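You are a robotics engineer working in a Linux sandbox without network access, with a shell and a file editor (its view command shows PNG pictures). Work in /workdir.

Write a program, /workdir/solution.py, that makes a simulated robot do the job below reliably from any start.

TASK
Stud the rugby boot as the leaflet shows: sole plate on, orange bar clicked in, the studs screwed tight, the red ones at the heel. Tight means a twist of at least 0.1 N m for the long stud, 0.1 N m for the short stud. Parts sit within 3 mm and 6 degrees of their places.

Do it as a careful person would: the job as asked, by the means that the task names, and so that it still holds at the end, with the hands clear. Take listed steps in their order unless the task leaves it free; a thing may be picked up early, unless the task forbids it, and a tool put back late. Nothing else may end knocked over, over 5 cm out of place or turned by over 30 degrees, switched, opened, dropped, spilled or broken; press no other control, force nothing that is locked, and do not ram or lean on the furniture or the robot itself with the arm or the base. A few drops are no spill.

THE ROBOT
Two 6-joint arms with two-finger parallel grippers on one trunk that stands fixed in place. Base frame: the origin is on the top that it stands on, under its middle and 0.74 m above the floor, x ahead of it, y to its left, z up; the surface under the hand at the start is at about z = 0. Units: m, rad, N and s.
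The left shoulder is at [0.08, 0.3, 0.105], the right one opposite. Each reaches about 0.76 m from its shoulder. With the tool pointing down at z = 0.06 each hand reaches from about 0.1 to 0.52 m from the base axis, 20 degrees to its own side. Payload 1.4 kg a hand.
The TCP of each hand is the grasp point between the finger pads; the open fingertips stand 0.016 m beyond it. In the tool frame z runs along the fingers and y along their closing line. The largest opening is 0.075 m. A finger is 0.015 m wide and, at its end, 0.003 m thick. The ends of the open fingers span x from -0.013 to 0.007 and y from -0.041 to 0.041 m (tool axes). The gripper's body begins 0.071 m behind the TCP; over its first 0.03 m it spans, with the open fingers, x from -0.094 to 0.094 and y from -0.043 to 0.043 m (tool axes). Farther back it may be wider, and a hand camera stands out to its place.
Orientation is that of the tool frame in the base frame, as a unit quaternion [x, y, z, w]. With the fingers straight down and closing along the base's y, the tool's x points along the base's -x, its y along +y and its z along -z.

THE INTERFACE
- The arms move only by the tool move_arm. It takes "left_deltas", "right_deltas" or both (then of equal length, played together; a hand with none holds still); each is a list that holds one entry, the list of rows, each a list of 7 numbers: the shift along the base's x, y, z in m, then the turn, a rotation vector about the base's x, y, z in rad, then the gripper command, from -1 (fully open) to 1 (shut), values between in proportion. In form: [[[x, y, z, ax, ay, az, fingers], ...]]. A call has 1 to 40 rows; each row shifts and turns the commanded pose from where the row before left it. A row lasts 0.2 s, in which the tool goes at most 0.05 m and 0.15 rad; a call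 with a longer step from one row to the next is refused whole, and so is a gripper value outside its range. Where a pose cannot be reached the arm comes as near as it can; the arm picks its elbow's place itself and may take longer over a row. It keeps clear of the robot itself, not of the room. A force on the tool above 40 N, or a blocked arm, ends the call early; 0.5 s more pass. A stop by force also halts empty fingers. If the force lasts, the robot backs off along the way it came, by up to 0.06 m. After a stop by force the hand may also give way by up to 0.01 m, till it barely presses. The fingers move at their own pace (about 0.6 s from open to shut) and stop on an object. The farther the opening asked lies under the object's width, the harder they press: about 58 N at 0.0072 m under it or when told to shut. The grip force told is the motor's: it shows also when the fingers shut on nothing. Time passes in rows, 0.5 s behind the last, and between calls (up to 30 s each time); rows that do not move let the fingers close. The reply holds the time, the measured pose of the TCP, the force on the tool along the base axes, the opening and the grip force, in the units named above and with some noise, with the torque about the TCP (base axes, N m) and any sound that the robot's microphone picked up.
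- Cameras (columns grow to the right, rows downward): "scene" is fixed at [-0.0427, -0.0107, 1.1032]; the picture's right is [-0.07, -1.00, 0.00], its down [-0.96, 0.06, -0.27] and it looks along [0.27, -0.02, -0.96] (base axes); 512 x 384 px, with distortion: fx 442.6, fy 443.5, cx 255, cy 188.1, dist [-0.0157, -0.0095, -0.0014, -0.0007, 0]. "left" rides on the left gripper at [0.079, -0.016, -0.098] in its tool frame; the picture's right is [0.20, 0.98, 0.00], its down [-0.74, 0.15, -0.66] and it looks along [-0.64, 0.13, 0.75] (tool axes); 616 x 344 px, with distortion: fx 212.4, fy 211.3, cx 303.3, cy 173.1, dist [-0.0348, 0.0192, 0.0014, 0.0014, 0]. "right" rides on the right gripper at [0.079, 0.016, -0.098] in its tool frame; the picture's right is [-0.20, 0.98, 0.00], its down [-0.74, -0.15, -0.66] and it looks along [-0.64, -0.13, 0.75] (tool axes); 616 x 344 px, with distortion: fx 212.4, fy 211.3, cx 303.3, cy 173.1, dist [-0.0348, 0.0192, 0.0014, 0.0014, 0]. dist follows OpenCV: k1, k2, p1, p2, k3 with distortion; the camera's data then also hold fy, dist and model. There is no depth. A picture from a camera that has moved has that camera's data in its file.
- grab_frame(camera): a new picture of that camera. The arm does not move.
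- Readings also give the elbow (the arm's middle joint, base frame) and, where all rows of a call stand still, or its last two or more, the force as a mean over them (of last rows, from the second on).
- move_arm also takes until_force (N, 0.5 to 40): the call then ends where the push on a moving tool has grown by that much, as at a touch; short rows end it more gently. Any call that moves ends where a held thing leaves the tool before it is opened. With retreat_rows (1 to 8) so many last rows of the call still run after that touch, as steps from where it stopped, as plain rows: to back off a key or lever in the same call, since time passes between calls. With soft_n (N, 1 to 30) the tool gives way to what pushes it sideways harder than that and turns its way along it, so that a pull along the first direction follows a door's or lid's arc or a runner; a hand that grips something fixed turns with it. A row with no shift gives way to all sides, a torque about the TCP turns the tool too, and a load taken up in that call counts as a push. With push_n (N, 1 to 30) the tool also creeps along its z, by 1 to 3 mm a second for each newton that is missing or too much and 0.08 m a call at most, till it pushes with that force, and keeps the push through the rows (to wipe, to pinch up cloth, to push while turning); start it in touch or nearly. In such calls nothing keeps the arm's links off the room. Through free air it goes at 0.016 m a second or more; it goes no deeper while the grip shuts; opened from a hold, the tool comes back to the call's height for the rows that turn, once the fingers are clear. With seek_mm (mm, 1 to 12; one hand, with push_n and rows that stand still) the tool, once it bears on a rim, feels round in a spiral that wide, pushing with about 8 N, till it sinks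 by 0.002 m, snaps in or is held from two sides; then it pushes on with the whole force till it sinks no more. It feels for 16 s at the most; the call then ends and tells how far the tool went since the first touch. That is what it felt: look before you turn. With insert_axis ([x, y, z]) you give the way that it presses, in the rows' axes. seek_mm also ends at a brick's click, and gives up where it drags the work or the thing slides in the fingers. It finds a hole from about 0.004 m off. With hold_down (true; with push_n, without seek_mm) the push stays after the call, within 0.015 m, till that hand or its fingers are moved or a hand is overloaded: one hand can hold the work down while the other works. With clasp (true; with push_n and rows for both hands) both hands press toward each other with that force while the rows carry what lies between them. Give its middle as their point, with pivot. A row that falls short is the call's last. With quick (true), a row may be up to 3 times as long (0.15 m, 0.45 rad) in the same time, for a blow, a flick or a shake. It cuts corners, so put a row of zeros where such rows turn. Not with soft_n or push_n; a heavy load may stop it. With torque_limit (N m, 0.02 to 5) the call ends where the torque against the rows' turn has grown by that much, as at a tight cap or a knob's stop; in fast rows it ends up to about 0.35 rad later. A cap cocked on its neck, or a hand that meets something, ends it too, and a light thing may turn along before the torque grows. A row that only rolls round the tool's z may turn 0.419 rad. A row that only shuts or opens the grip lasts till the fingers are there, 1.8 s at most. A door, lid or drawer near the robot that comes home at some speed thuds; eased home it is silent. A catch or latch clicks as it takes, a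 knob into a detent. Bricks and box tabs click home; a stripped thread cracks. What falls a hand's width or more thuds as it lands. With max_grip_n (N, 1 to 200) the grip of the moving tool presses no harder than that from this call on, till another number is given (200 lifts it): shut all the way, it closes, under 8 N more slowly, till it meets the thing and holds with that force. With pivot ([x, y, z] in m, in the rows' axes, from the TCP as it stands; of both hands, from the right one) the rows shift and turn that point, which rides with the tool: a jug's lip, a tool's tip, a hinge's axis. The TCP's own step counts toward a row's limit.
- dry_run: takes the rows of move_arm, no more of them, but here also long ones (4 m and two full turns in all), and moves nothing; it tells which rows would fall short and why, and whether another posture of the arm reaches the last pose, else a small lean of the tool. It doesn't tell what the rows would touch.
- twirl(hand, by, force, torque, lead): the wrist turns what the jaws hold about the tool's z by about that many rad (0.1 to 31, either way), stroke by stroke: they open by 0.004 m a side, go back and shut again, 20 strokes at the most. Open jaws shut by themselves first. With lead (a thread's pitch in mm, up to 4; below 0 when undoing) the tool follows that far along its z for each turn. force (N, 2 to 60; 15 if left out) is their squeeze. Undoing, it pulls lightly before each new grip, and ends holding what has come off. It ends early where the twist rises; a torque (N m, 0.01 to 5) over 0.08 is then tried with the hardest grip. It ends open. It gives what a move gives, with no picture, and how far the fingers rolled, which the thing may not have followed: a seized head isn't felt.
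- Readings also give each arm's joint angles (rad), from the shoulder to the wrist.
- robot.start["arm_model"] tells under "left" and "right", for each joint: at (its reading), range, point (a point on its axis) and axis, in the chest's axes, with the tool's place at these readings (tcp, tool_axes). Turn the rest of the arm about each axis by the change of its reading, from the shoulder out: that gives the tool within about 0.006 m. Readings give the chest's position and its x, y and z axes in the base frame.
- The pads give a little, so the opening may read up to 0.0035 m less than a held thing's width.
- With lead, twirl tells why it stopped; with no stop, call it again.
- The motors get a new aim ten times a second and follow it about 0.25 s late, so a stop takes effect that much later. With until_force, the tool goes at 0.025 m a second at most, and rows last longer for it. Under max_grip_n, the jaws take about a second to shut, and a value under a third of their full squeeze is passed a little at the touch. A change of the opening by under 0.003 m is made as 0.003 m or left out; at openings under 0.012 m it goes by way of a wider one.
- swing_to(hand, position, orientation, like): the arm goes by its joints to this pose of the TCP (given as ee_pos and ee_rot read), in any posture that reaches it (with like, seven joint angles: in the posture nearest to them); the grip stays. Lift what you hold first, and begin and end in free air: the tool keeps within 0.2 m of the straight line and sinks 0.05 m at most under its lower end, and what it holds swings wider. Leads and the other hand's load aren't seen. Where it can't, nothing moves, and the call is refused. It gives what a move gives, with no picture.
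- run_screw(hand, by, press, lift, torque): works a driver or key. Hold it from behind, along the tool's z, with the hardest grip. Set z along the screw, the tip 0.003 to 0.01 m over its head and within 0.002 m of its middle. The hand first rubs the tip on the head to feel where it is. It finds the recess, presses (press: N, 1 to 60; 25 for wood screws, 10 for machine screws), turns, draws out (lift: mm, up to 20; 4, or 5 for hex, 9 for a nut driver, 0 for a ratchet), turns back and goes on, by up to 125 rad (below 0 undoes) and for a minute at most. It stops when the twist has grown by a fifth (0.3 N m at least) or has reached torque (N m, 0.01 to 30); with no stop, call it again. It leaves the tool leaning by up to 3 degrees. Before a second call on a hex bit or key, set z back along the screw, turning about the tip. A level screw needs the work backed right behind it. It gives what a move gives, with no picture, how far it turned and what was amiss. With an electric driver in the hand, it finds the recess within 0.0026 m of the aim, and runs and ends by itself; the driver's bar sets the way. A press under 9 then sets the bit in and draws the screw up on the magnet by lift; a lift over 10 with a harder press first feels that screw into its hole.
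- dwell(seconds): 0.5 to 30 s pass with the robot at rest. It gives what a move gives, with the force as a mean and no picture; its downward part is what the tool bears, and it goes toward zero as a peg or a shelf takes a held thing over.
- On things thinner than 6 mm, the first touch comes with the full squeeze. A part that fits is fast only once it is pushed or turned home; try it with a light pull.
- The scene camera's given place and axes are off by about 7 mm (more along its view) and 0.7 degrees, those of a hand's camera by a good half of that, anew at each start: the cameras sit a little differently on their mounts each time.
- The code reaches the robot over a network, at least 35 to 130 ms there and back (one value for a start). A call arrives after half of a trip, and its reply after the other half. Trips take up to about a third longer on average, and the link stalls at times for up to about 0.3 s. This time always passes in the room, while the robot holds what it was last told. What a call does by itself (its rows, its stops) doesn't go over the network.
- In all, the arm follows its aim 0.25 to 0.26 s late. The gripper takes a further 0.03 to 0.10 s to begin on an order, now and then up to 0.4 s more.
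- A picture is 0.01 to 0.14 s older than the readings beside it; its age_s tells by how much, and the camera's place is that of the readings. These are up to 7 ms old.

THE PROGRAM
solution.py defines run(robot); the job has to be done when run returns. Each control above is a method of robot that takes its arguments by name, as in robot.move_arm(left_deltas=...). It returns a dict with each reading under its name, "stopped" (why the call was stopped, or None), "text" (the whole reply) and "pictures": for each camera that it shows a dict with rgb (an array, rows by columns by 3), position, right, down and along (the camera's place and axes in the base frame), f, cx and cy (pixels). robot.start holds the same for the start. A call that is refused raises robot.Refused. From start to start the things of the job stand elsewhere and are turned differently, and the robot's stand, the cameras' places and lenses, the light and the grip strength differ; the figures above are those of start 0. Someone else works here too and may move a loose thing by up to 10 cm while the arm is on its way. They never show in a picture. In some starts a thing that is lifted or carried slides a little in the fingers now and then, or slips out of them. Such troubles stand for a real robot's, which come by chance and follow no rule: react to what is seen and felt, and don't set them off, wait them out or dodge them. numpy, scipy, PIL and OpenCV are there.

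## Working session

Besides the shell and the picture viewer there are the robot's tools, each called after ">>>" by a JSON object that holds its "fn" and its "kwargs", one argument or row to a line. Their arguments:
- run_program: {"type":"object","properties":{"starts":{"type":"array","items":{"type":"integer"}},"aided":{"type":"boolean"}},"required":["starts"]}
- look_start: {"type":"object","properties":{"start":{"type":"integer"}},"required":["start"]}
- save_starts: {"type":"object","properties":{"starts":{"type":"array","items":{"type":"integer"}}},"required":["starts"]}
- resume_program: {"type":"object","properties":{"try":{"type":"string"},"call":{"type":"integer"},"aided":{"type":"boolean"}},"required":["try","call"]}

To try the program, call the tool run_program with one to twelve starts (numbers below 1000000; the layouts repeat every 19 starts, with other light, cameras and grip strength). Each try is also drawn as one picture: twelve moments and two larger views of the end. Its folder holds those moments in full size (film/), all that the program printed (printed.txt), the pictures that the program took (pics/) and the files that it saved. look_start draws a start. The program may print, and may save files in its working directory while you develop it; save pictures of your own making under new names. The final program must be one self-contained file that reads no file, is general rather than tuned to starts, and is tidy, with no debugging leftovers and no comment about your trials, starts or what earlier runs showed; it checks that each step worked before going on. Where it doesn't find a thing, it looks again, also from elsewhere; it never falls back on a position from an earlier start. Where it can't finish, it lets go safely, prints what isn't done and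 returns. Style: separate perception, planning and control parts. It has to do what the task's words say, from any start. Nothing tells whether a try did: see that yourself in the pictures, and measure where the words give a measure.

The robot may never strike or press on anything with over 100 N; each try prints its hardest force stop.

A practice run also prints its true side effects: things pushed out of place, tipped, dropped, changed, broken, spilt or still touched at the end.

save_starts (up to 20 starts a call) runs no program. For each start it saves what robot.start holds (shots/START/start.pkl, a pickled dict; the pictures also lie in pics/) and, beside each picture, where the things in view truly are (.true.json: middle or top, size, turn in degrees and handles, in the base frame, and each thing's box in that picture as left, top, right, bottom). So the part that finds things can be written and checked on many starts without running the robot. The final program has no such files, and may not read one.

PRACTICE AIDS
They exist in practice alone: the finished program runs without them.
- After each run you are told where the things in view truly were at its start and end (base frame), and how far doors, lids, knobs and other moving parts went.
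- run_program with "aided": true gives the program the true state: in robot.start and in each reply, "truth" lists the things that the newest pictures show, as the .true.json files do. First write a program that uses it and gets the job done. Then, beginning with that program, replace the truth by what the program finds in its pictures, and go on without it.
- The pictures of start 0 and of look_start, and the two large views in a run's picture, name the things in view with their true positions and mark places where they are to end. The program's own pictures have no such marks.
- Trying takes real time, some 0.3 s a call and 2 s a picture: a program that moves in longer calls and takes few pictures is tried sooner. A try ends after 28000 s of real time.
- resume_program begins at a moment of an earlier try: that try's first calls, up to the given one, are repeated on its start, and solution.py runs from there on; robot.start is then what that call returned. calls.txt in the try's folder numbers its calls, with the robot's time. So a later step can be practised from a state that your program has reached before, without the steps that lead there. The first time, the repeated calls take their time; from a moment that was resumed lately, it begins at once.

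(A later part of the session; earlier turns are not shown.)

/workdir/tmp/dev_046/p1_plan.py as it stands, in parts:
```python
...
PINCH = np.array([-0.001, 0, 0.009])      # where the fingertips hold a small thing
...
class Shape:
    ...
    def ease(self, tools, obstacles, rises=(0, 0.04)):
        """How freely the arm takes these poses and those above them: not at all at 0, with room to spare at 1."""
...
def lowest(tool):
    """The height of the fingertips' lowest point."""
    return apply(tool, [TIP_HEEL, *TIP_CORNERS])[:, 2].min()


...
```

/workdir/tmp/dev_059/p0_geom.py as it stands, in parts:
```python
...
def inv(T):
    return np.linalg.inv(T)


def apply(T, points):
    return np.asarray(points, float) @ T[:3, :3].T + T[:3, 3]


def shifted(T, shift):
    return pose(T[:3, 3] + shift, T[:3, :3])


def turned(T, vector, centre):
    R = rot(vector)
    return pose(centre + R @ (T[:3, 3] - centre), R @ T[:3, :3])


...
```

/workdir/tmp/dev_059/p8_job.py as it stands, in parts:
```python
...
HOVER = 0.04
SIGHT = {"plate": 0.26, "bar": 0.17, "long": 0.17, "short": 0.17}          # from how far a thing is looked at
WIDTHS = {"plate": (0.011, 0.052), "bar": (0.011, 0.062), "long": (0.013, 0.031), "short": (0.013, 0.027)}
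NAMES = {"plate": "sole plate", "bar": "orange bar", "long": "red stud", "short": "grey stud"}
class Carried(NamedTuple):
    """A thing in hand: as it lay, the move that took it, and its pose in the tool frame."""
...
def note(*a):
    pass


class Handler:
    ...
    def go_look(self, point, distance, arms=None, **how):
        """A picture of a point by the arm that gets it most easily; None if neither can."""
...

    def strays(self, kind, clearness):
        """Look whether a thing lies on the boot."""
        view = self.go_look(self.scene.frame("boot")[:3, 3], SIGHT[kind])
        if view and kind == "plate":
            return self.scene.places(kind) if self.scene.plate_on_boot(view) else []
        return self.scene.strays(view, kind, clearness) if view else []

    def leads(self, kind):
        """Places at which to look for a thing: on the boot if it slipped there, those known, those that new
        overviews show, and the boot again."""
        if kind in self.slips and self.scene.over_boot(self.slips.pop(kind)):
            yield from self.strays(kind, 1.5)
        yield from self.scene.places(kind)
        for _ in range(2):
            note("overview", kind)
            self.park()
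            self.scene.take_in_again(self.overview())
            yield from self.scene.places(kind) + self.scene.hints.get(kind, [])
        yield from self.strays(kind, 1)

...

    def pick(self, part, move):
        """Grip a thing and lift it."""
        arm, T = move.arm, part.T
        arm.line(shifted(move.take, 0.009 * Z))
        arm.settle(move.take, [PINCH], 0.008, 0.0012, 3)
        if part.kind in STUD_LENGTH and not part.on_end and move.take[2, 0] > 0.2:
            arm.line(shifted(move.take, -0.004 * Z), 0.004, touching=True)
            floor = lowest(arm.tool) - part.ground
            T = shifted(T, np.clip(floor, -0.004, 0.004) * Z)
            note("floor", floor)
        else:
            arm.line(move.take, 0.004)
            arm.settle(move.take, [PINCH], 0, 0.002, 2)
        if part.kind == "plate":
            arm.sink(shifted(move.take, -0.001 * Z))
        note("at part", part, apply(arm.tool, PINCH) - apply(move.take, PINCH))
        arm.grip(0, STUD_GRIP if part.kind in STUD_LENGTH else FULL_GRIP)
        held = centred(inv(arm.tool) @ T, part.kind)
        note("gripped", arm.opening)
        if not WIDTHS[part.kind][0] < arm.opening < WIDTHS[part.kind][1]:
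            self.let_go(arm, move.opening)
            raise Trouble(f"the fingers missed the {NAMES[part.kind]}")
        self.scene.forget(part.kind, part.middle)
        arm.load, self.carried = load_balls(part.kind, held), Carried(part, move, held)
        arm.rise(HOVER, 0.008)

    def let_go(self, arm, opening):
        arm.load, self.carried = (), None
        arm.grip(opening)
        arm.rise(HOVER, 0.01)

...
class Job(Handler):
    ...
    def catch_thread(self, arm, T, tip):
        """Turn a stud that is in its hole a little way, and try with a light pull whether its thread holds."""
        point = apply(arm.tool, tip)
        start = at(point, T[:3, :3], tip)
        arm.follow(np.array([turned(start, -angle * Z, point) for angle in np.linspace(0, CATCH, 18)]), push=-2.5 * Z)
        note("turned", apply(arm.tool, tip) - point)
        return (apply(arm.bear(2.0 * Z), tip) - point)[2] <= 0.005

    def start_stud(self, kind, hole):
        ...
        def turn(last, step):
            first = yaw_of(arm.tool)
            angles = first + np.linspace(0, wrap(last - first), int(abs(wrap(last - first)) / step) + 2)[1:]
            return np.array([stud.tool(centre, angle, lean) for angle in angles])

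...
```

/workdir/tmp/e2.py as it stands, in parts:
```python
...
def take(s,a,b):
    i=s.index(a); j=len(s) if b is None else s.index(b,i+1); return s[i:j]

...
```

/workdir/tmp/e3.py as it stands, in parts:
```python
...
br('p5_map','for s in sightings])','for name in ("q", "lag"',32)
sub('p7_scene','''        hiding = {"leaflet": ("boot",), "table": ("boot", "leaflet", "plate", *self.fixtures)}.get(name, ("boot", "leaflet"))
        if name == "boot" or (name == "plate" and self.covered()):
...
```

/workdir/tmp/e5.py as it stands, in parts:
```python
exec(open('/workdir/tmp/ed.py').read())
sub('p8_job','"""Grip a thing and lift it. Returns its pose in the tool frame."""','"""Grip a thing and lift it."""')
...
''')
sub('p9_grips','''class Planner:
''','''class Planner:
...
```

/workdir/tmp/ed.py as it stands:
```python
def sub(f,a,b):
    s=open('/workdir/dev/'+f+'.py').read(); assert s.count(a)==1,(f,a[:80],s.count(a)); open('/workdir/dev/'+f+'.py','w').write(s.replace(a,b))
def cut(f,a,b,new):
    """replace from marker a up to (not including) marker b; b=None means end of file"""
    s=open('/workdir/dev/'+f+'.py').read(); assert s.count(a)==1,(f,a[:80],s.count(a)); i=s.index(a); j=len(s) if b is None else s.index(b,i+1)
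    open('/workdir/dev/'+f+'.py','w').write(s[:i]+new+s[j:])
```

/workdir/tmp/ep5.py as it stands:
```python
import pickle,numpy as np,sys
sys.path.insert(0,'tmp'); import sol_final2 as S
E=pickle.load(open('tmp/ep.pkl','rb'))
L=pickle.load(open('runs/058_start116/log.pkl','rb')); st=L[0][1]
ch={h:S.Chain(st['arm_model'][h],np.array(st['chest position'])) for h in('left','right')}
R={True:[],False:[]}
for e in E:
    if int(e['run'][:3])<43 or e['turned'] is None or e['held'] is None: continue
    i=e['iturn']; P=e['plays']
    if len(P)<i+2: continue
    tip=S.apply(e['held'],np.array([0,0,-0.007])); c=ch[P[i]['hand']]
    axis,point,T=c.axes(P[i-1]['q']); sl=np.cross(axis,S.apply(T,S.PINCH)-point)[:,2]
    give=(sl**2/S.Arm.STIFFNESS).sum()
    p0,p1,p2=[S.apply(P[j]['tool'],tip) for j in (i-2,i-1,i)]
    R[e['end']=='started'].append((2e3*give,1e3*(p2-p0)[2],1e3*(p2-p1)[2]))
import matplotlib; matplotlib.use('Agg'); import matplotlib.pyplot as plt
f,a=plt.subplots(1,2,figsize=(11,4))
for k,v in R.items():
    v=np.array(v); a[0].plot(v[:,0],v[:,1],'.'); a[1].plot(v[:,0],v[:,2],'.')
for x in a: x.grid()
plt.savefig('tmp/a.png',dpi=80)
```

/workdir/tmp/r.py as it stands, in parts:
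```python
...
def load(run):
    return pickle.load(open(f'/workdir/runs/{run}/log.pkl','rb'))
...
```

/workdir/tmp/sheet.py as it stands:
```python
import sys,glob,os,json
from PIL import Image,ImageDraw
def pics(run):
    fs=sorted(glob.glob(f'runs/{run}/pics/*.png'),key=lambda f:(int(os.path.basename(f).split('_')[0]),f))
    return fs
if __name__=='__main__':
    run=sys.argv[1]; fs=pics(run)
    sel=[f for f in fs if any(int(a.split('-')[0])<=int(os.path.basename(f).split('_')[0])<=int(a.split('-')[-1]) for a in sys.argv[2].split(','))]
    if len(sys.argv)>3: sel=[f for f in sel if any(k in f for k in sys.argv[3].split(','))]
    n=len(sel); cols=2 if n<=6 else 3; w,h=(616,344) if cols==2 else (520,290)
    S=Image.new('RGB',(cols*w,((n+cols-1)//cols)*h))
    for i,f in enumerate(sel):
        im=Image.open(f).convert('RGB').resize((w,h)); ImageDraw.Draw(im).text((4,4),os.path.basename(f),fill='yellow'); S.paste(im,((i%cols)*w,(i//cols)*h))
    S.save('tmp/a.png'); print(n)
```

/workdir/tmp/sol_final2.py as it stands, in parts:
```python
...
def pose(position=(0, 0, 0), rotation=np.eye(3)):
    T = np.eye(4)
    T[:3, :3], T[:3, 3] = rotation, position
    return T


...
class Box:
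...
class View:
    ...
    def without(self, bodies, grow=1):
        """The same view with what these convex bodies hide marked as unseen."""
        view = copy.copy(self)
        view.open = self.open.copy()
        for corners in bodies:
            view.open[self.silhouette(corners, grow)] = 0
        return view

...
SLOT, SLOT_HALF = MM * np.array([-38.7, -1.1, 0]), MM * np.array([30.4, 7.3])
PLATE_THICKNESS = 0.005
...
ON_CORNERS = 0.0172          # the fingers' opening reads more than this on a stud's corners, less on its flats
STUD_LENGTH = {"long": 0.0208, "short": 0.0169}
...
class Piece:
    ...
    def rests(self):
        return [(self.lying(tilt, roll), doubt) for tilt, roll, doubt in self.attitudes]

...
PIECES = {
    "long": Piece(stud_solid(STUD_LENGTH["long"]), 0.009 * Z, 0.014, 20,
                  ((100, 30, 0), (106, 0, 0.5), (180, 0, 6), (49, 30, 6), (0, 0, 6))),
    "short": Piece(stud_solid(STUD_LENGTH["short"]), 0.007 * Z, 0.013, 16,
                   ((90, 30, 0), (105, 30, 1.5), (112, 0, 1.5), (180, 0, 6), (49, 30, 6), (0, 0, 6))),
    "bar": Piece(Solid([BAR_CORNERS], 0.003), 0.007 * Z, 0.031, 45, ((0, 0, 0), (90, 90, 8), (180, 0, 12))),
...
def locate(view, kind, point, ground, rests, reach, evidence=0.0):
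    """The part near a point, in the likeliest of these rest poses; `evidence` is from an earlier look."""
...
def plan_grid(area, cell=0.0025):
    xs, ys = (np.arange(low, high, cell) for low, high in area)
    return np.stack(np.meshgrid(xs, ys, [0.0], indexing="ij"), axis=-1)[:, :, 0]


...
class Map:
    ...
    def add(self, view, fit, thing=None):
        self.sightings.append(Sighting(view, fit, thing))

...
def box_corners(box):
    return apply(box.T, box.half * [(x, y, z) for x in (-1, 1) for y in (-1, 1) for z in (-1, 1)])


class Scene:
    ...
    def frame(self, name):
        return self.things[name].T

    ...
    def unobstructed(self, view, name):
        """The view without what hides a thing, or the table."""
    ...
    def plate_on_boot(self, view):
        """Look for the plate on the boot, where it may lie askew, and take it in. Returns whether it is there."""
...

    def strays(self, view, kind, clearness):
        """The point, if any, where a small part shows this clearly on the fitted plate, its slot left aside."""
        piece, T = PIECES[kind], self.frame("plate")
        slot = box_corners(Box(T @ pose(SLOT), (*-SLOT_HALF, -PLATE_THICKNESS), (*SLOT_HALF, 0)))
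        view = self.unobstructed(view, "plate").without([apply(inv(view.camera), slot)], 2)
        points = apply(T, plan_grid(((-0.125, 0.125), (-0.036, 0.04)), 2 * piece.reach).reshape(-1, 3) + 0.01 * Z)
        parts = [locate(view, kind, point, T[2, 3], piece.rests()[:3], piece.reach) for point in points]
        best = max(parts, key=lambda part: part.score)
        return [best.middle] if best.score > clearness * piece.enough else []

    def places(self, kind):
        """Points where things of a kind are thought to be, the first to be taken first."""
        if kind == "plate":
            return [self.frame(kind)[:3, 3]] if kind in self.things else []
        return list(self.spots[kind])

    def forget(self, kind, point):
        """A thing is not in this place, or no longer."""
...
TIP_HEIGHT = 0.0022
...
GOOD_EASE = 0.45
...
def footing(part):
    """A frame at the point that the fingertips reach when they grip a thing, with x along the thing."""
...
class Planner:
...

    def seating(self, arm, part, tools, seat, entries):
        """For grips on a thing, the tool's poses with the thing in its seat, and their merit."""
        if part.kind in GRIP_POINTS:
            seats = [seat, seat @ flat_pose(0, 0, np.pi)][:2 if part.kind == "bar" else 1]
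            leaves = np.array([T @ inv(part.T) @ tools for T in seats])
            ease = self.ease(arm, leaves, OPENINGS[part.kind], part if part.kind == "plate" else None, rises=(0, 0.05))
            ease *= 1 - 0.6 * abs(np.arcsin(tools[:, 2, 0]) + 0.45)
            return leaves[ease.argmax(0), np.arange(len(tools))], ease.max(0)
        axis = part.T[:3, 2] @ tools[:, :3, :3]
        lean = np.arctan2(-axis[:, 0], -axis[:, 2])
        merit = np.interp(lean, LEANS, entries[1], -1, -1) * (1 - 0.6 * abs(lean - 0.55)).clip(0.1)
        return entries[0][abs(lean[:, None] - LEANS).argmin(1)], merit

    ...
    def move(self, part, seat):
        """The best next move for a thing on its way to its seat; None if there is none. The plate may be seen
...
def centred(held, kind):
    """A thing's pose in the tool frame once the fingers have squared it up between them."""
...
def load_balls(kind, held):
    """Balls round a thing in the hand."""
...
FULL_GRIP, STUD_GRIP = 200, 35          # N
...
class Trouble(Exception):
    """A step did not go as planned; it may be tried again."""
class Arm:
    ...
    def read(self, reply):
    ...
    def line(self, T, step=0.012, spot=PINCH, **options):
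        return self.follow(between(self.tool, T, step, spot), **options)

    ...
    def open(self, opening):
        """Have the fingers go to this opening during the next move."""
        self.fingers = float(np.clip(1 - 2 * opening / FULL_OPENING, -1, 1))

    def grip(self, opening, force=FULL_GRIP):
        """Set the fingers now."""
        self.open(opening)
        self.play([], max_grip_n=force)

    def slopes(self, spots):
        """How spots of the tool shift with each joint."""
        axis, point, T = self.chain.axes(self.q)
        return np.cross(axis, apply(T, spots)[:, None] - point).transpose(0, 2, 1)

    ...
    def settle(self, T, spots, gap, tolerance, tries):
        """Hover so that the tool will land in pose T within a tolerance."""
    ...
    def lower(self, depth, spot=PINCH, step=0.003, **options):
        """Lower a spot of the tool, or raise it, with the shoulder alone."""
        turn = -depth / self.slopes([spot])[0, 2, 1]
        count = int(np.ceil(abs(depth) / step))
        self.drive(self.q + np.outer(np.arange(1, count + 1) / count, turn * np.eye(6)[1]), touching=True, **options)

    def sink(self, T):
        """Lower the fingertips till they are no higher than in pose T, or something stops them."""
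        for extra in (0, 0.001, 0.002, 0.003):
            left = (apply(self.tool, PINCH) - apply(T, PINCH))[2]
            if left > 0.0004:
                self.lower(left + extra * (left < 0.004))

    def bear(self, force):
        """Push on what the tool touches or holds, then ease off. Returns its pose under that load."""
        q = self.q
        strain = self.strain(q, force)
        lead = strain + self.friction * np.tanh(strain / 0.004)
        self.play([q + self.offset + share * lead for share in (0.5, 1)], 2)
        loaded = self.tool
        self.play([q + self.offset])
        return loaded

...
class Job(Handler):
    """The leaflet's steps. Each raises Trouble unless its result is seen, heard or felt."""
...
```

View /workdir/tmp/a.png

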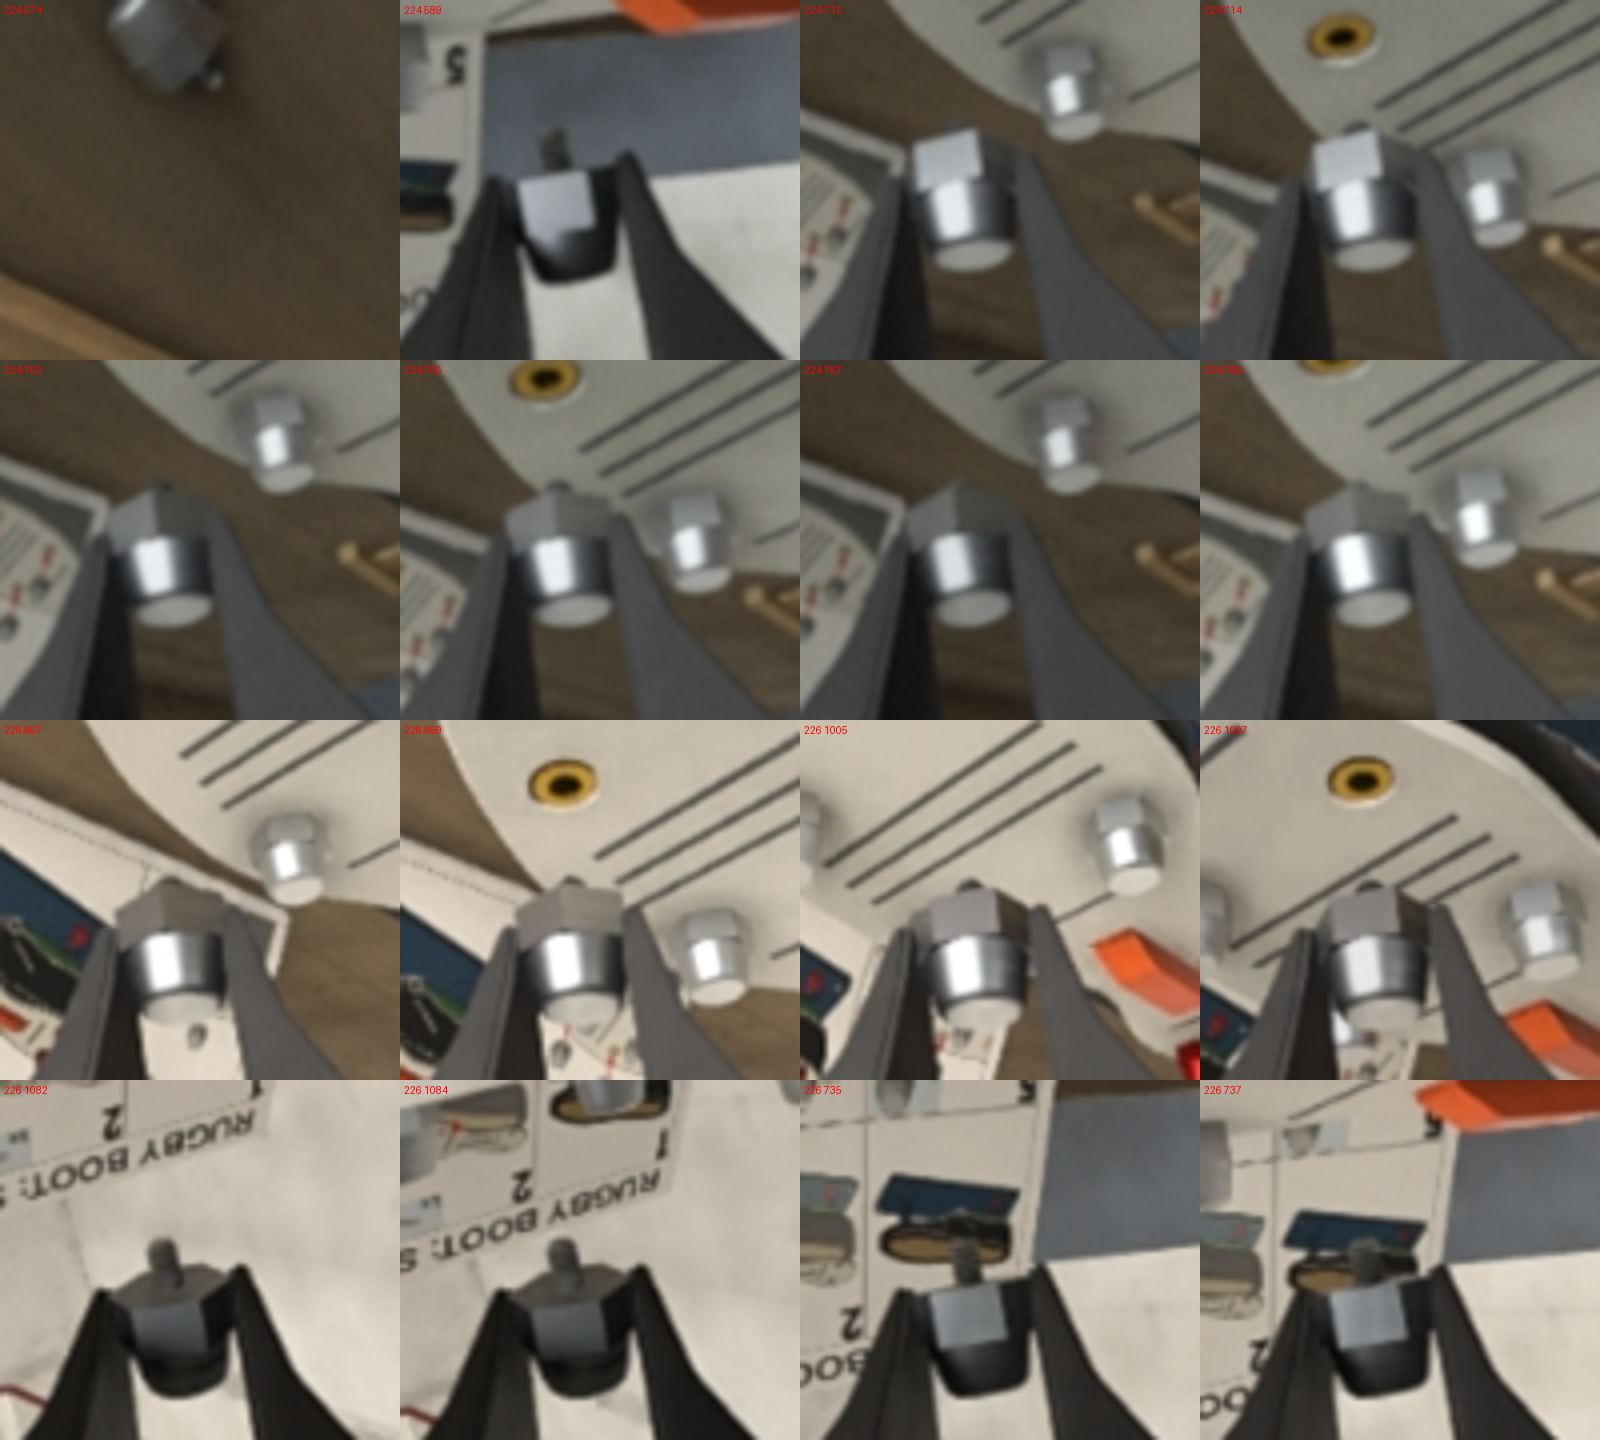

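```bash
cd /workdir && sed -i '/^import matplotlib/,$d' tmp/ep5.py && cat >> tmp/ep5.py <<'E'
print('free:',' '.join('%.0f>%.0f'%(a,c) for a,b,c in sorted(R[False])))
v=np.array(R[True])
for lo,hi in((0,6),(6,8),(8,10),(10,12),(12,14),(14,30)):
    w=v[(v[:,0]>lo)&(v[:,0]<=hi)]
    if len(w): print(lo,hi,len(w),'total',np.percentile(w[:,1],[50,95,100]).round(1),'pull',np.percentile(w[:,2],[50,95,100]).round(1))
E
python tmp/ep5.py; python tmp/sheet.py 059_start221 114-215 R,right,left; awk '{t=$2; if(NR>1 && $1>=440 && $1<=600) printf "%s:%.1f%s ",$1,t-p,($4=="move_arm"?"":"G"); p=t}' runs/059_start221/calls.txt
```

```text
free: 6>11 6>9 8>6 8>8 8>11 10>16 11>11 11>8 11>15 12>8 12>7 12>14 13>8 13>14 13>14 13>11 14>15 14>11 15>15 15>12 17>16 17>17 17>17 18>15 18>17 18>12
0 6 3 total [0.4 0.5 0.5] pull [0.8 1.  1.1]
6 8 14 total [0.8 1.5 2. ] pull [1.4 2.  2.3]
8 10 14 total [1.1 1.9 1.9] pull [1.9 2.5 2.6]
10 12 62 total [0.7 2.3 3.2] pull [1.7 2.6 3.1]
12 14 57 total [0.8 2.2 2.8] pull [1.9 2.7 3. ]
14 30 89 total [0.9 2.2 3.1] pull [2.1 3.2 4.2]
15
440:3.4 441:2.6 442:2.7 443:4.6 444:3.2 445:2.6 446:2.7 447:4.8 448:3.4 449:2.5 450:2.8 451:2.6 452:2.8 453:3.9 454:3.4 455:2.6 456:2.7 457:4.0 458:3.4 459:4.7 460:3.2 461:2.6 462:2.7 463:2.6 464:2.8 465:2.5 466:2.8 467:4.0 468:3.4 469:3.7 470:3.4 471:2.6 472:2.7 473:4.0 474:3.4 475:3.9 476:3.4 477:2.6 478:2.8 479:4.0 480:3.4 481:2.6 482:2.7 483:5.0 484:3.4 485:3.5 486:3.4 487:2.6 488:2.8 489:3.5 490:3.4 491:2.6 492:2.7 493:4.5 494:3.4 495:2.5 496:2.8 497:3.8 498:3.4 499:2.5 500:2.8 501:3.6 502:3.4 503:2.5 504:2.8 505:2.6 506:2.7 507:3.6 508:3.4 509:2.6 510:2.9 511:3.6 512:3.4 513:4.3 514:3.4 515:2.6 516:2.8 517:5.1 518:3.4 519:3.8 520:3.4 521:2.5 522:2.8 523:4.0 524:3.3 525:4.0 526:3.2 527:2.5 528:2.8 529:3.8 530:3.6 531:2.6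 532:2.8 533:3.6 534:3.4 535:3.7 536:3.4 537:2.6 538:2.8 539:2.5 540:2.8 541:4.3 542:3.3 543:3.6 544:3.4 545:2.5 546:2.8 547:2.6 548:2.8 549:3.5 550:3.2 551:2.6 552:2.7 553:2.6 554:2.8 555:3.5 556:3.4 557:7.0 558:3.4 559:6.1 560:4.1 561:6.3 562:3.4 563:2.6 564:2.8 565:5.1 566:3.4 567:7.0 568:3.3 569:2.7 570:1.3 571:0.9 572:1.8 573:5.5 574:0.0G 575:5.1 576:2.3 577:0.1G 578:2.2 579:1.0 580:1.0 581:1.1 582:1.0 583:1.4 584:1.7 585:3.2 586:1.4 587:1.3 588:1.4 589:1.8 590:0.0G 591:2.5 592:0.1G 593:3.1 594:0.0G 595:4.6 596:3.6 597:0.0G 598:2.2 599:1.0 600:1.2 
```

View /workdir/runs/059_start221/film.png

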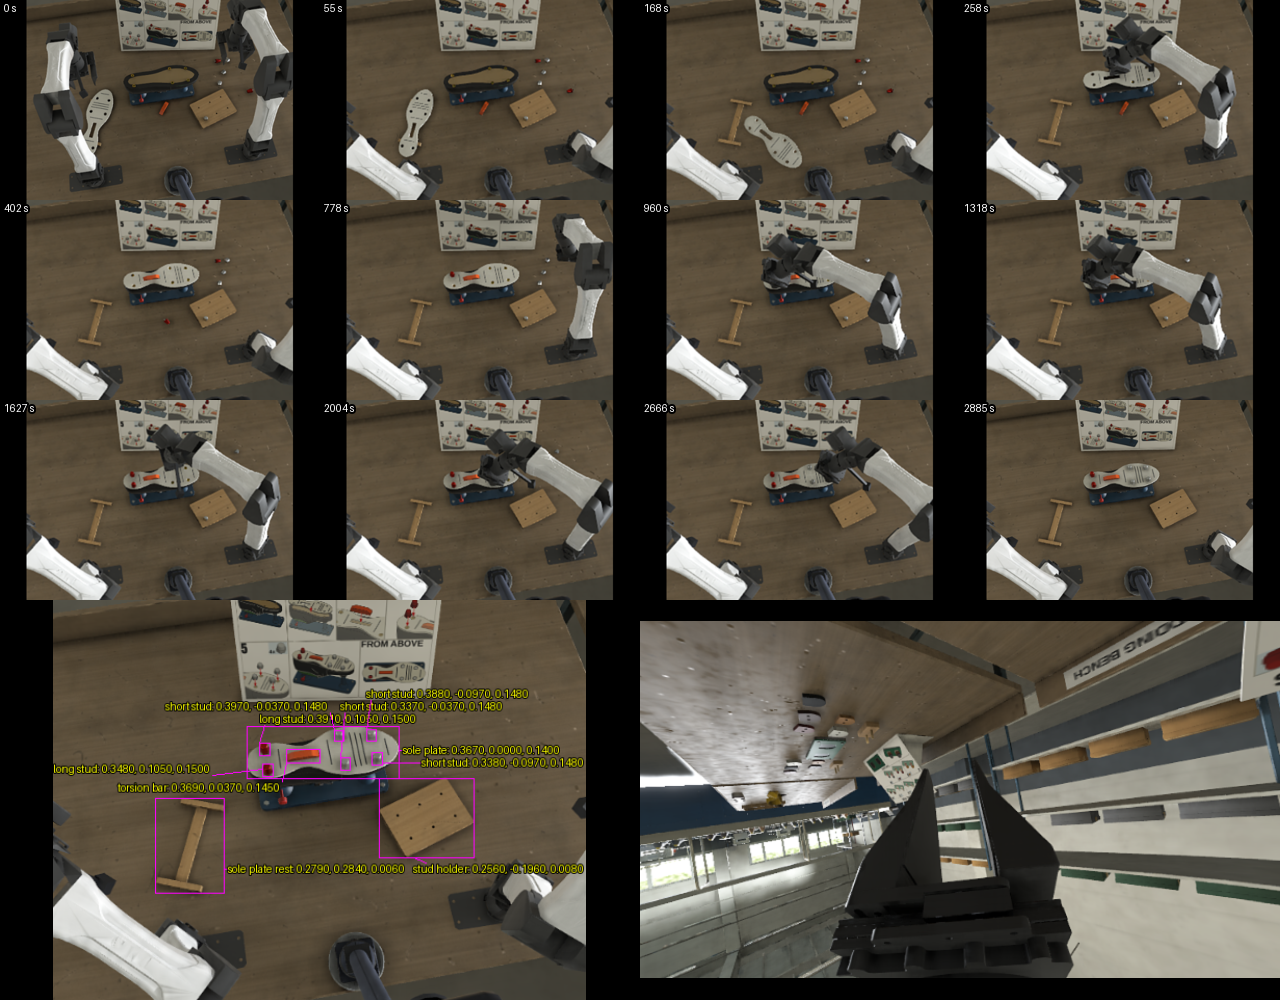

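```bash
cd /workdir && sed -n 88,128p dev/p8_job.py && python - <<'E'
exec(open('/workdir/tmp/ed.py').read())
cut('p8_job','    def pick(self, part, move):','    def let_go(self, arm, opening):','''    def close_on(self, part, move):
        """Bring the fingers down round a thing and shut them. Returns its pose in the tool frame."""
        arm, T = move.arm, part.T
        arm.line(shifted(move.take, 0.009 * Z))
        arm.settle(move.take, [PINCH], 0.008, 0.0012, 3)
        if part.kind in STUD_LENGTH and not part.upset and (part.on_end or move.take[2, 0] > 0.2):
            arm.line(shifted(move.take, -0.004 * Z), 0.004, touching=True)
            floor = lowest(arm.tool) - (footing(part)[2, 3] - TIP_HEIGHT)
            T = shifted(T, np.clip(floor, -0.004, 0.004) * Z)
            note("floor", floor)
        else:
            arm.line(move.take, 0.004)
            arm.settle(move.take, [PINCH], 0, 0.002, 2)
        if part.kind == "plate":
            arm.sink(shifted(move.take, -0.001 * Z))
        note("at part", part, apply(arm.tool, PINCH) - apply(move.take, PINCH))
        arm.grip(0, STUD_GRIP if part.kind in STUD_LENGTH else FULL_GRIP)
        note("gripped", arm.opening)
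        return centred(inv(arm.tool) @ T, part.kind)

    def pick(self, part, move):
        """Grip a thing and lift it. A stud sits firmer by its flats, so an upright one is not taken by its corners."""
        arm, held = move.arm, self.close_on(part, move)
        if part.kind in STUD_LENGTH and part.on_end and move.final and arm.opening > ON_CORNERS:
            arm.grip(move.opening)
            move.take = self.planner.next_faces(part, move)
            held = self.close_on(part, move)
        if not WIDTHS[part.kind][0] < arm.opening < WIDTHS[part.kind][1]:
            self.let_go(arm, move.opening)
            raise Trouble(f"the fingers missed the {NAMES[part.kind]}")
        self.scene.forget(part.kind, part.middle)
        arm.load, self.carried = load_balls(part.kind, held), Carried(part, move, held)
        arm.rise(HOVER, 0.008)

''')
sub('p9_grips','''    def seating(self, arm, part, tools, seat, entries):''','''    def next_faces(self, part, move):
        """A grip on an upright stud, turned from its corners toward its flats as far as is easy."""
        angles = np.radians([0, -20, 20, -30, 30])
        tools = np.array([turned(move.take, angle * Z, part.middle) for angle in angles])
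        return tools[(self.ease(move.arm, tools, move.opening, part).clip(0, GOOD_EASE) * angles ** 2).argmax()]

    def seating(self, arm, part, tools, seat, entries):''')
sub('p6_arm','''    def bear(self, force):''','''    def give(self):
        """How far a newton lifts the fingertips when nothing holds them."""
        return (self.slopes([PINCH])[0, 2] ** 2 / self.STIFFNESS).sum()

    def bear(self, force):''')
sub('p8_job','''        return (apply(arm.bear(2.0 * Z), tip) - point)[2] <= 0.005
''','''        pull = np.clip(0.015 / arm.give(), 2, 4.5)
        rise = (apply(arm.bear(pull * Z), tip) - point)[2]
        note("pulled", rise, pull / 1000)
        return rise <= 0.0055
''')
cut('p8_job','    def strays(self, kind, clearness):','    def leads(self, kind):','''    def strays(self, kind, clearness):
        """Places on the boot at which a thing shows; for a small one, toe, heel and middle are looked at in turn."""
        for x in (0,) if kind == "plate" else (0.08, -0.085, 0):
            view = self.go_look(apply(self.scene.frame("boot"), x * X), SIGHT[kind], side=2.4 * self.turn, slant=0.3)
            if view and kind != "plate":
                yield from self.scene.strays(view, kind, clearness, x)
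            elif view and self.scene.plate_on_boot(view):
                yield from self.scene.places(kind)

''')
E
grep -n "def between" -A12 dev/p0_geom.py dev/p1_plan.py | head -20; cat dev/y3.py | head -60; grep -l strays dev/[xyz]*.py
```

```text
        if "boot" not in self.scene.things:
            raise Trouble("the boot is not in sight")
        for arm in self.arms[::-1]:
            for side in (-1.2, 0.8):
                self.go_look(self.scene.frame("boot")[:3, 3], 0.24, [arm], side=side * MIRROR[arm.hand][0], slant=0.8)

    def strays(self, kind, clearness):
        """Look whether a thing lies on the boot."""
        view = self.go_look(self.scene.frame("boot")[:3, 3], SIGHT[kind])
        if view and kind == "plate":
            return self.scene.places(kind) if self.scene.plate_on_boot(view) else []
        return self.scene.strays(view, kind, clearness) if view else []

    def leads(self, kind):
        """Places at which to look for a thing: on the boot if it slipped there, those known, those that new
        overviews show, and the boot again."""
        if kind in self.slips and self.scene.over_boot(self.slips.pop(kind)):
            yield from self.strays(kind, 1.5)
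        yield from self.scene.places(kind)
        for _ in range(2):
            note("overview", kind)
            self.park()
            self.scene.take_in_again(self.overview())
            yield from self.scene.places(kind) + self.scene.hints.get(kind, [])
        yield from self.strays(kind, 1)

    def find(self, kind):
        """Look closely at the likeliest places of a thing till it is seen."""
        for point in self.leads(kind):
            view = self.go_look(point, SIGHT[kind])
            part = view and self.scene.inspect(view, kind, point)
            if not part or kind in PIECES:
                self.scene.forget(kind, point)
            if part:
                self.scene.remember(kind, part.middle)
                return part
            note("not there", kind, point)
        raise Trouble(f"no {NAMES[kind]} is in sight")

    def approach(self, part, move):
        """Hover over a thing and look again. Returns it as it is now, and whether the move still suits it."""
dev/p1_plan.py:85:def between(A, B, step, spot=PINCH):
dev/p1_plan.py-86-    """Tool poses from A to B that take `spot` along a straight line."""
dev/p1_plan.py-87-    a, b, turn = apply(A, spot), apply(B, spot), rotvec(B[:3, :3] @ A[:3, :3].T)
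dev/p1_plan.py-88-    count = int(max(1, np.ceil(norm(b - a) / step), np.ceil(norm(turn) / min(6 * step, 0.13))))
dev/p1_plan.py-89-    return np.array([at(a + (b - a) * s, rot(turn * s) @ A[:3, :3], spot) for s in np.arange(1, count + 1) / count])
def work(robot):
    job=Job(robot); robot.tag='survey'; job.survey(); robot.tag='boot'; job.study_boot(); job.fit_plate(); job.fit_bar()
    for k,(kind,hole) in enumerate(zip(['long']*2+['short']*4,HOLES)):
        flats=job.start_stud(kind,hole); job.screw_down(kind,hole,flats,50 if k==0 else 2)
        if k==3: break
```

```bash
cd /workdir && python - <<'E'
exec(open('/workdir/tmp/ed.py').read())
cut('p7_scene','    def strays(self, view, kind, clearness):','    def places(self, kind):','''    def strays(self, view, kind, clearness, x):
        """The point, if any, where a small part shows this clearly on the stretch of the fitted plate round x."""
        piece, T = PIECES[kind], self.frame("plate")
        slot = box_corners(Box(T @ pose(SLOT), (*-SLOT_HALF, -PLATE_THICKNESS), (*SLOT_HALF, 0)))
        view = self.unobstructed(view, "plate").without([apply(inv(view.camera), slot)], 2)
        grid = plan_grid(((x - 0.05, x + 0.06), (-0.042, 0.045)), 2 * piece.reach).reshape(-1, 3)
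        parts = [locate(view, kind, point, T[2, 3], piece.rests()[:3], piece.reach)
                 for point in apply(T, grid + 0.01 * Z)]
        best = max(parts, key=lambda part: part.score)
        note("stray", best, int(x * 1000))
        return [best.middle] if best.score > clearness * piece.enough else []

''')
E
cat > dev/y9.py <<'E'

# forced faults: each stud is let go on the plate once, near its hole
_tap=Job.tap_in; DONE=set(); _start=Job.start_stud
def start_stud(job,kind,hole):
    job.hole=hole; return _start(job,kind,hole)
def tap_in(job,arm,T,tip,doubt):
    key=tuple(job.hole)
    if key in DONE or (job.hole[0]<0 and RNG.uniform()<0.5):
        DONE.add(key); return _tap(job,arm,T,tip,doubt)
    DONE.add(key)
    goal=np.array([np.clip(job.hole[0],-0.1,0.08),-0.005*(job.hole[0]>0),0]); d=goal-job.hole
    off=job.scene.frame('plate')[:3,:3]@(d*RNG.uniform(0.3,0.7)+np.r_[RNG.uniform(-0.004,0.004,2),0])
    arm.line(shifted(T,off+0.006*Z),0.008,tip); arm.lower(0.007,tip)
    arm.load=(); arm.grip(0.03)
    raise Trouble('(dropped on purpose)')
Job.tap_in=tap_in; Job.start_stud=start_stud
_work=work
def work(robot):
    global RNG
    RNG=np.random.default_rng(int(abs(robot.start['left_ee_pos'][0]*1e4+robot.start['right_ee_pos'][2]*1e7)))
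    _work(robot)
E
./mk dev/y9.py && python - <<'E'
import glob,json,collections,re
# holder studs per layout, from the saved true places
for f in sorted(glob.glob('/workdir/shots/*/pics/*scene.true.json'),key=lambda f:int(f.split('/')[3]))[:19]:
    d=json.load(open(f)); ts=d if isinstance(d,list) else d.get('things',d)
    print(f.split('/')[3],sum(1 for t in ts if t['name'].endswith('stud') and t.get('centre',t.get('middle'))[2]>0.015),end='; ')
E
```

```text
0 1; 1 2; 2 1; 3 3; 4 1; 5 2; 6 1; 7 0; 8 0; 9 2; 10 1; 11 2; 12 1; 13 0; 14 2; 15 2; 16 0; 17 2; 18 1; 
```

```bash
cd /workdir && sed -i 's/if key in DONE or (job.hole\[0\]<0/if key in DONE or job.carried.part.on_end or (job.hole[0]<0/' dev/y9.py && ./mk dev/y9.py && grep -n "on_end or (job" solution.py
```

```text
2509:    if key in DONE or job.carried.part.on_end or (job.hole[0]<0 and RNG.uniform()<0.5):
```

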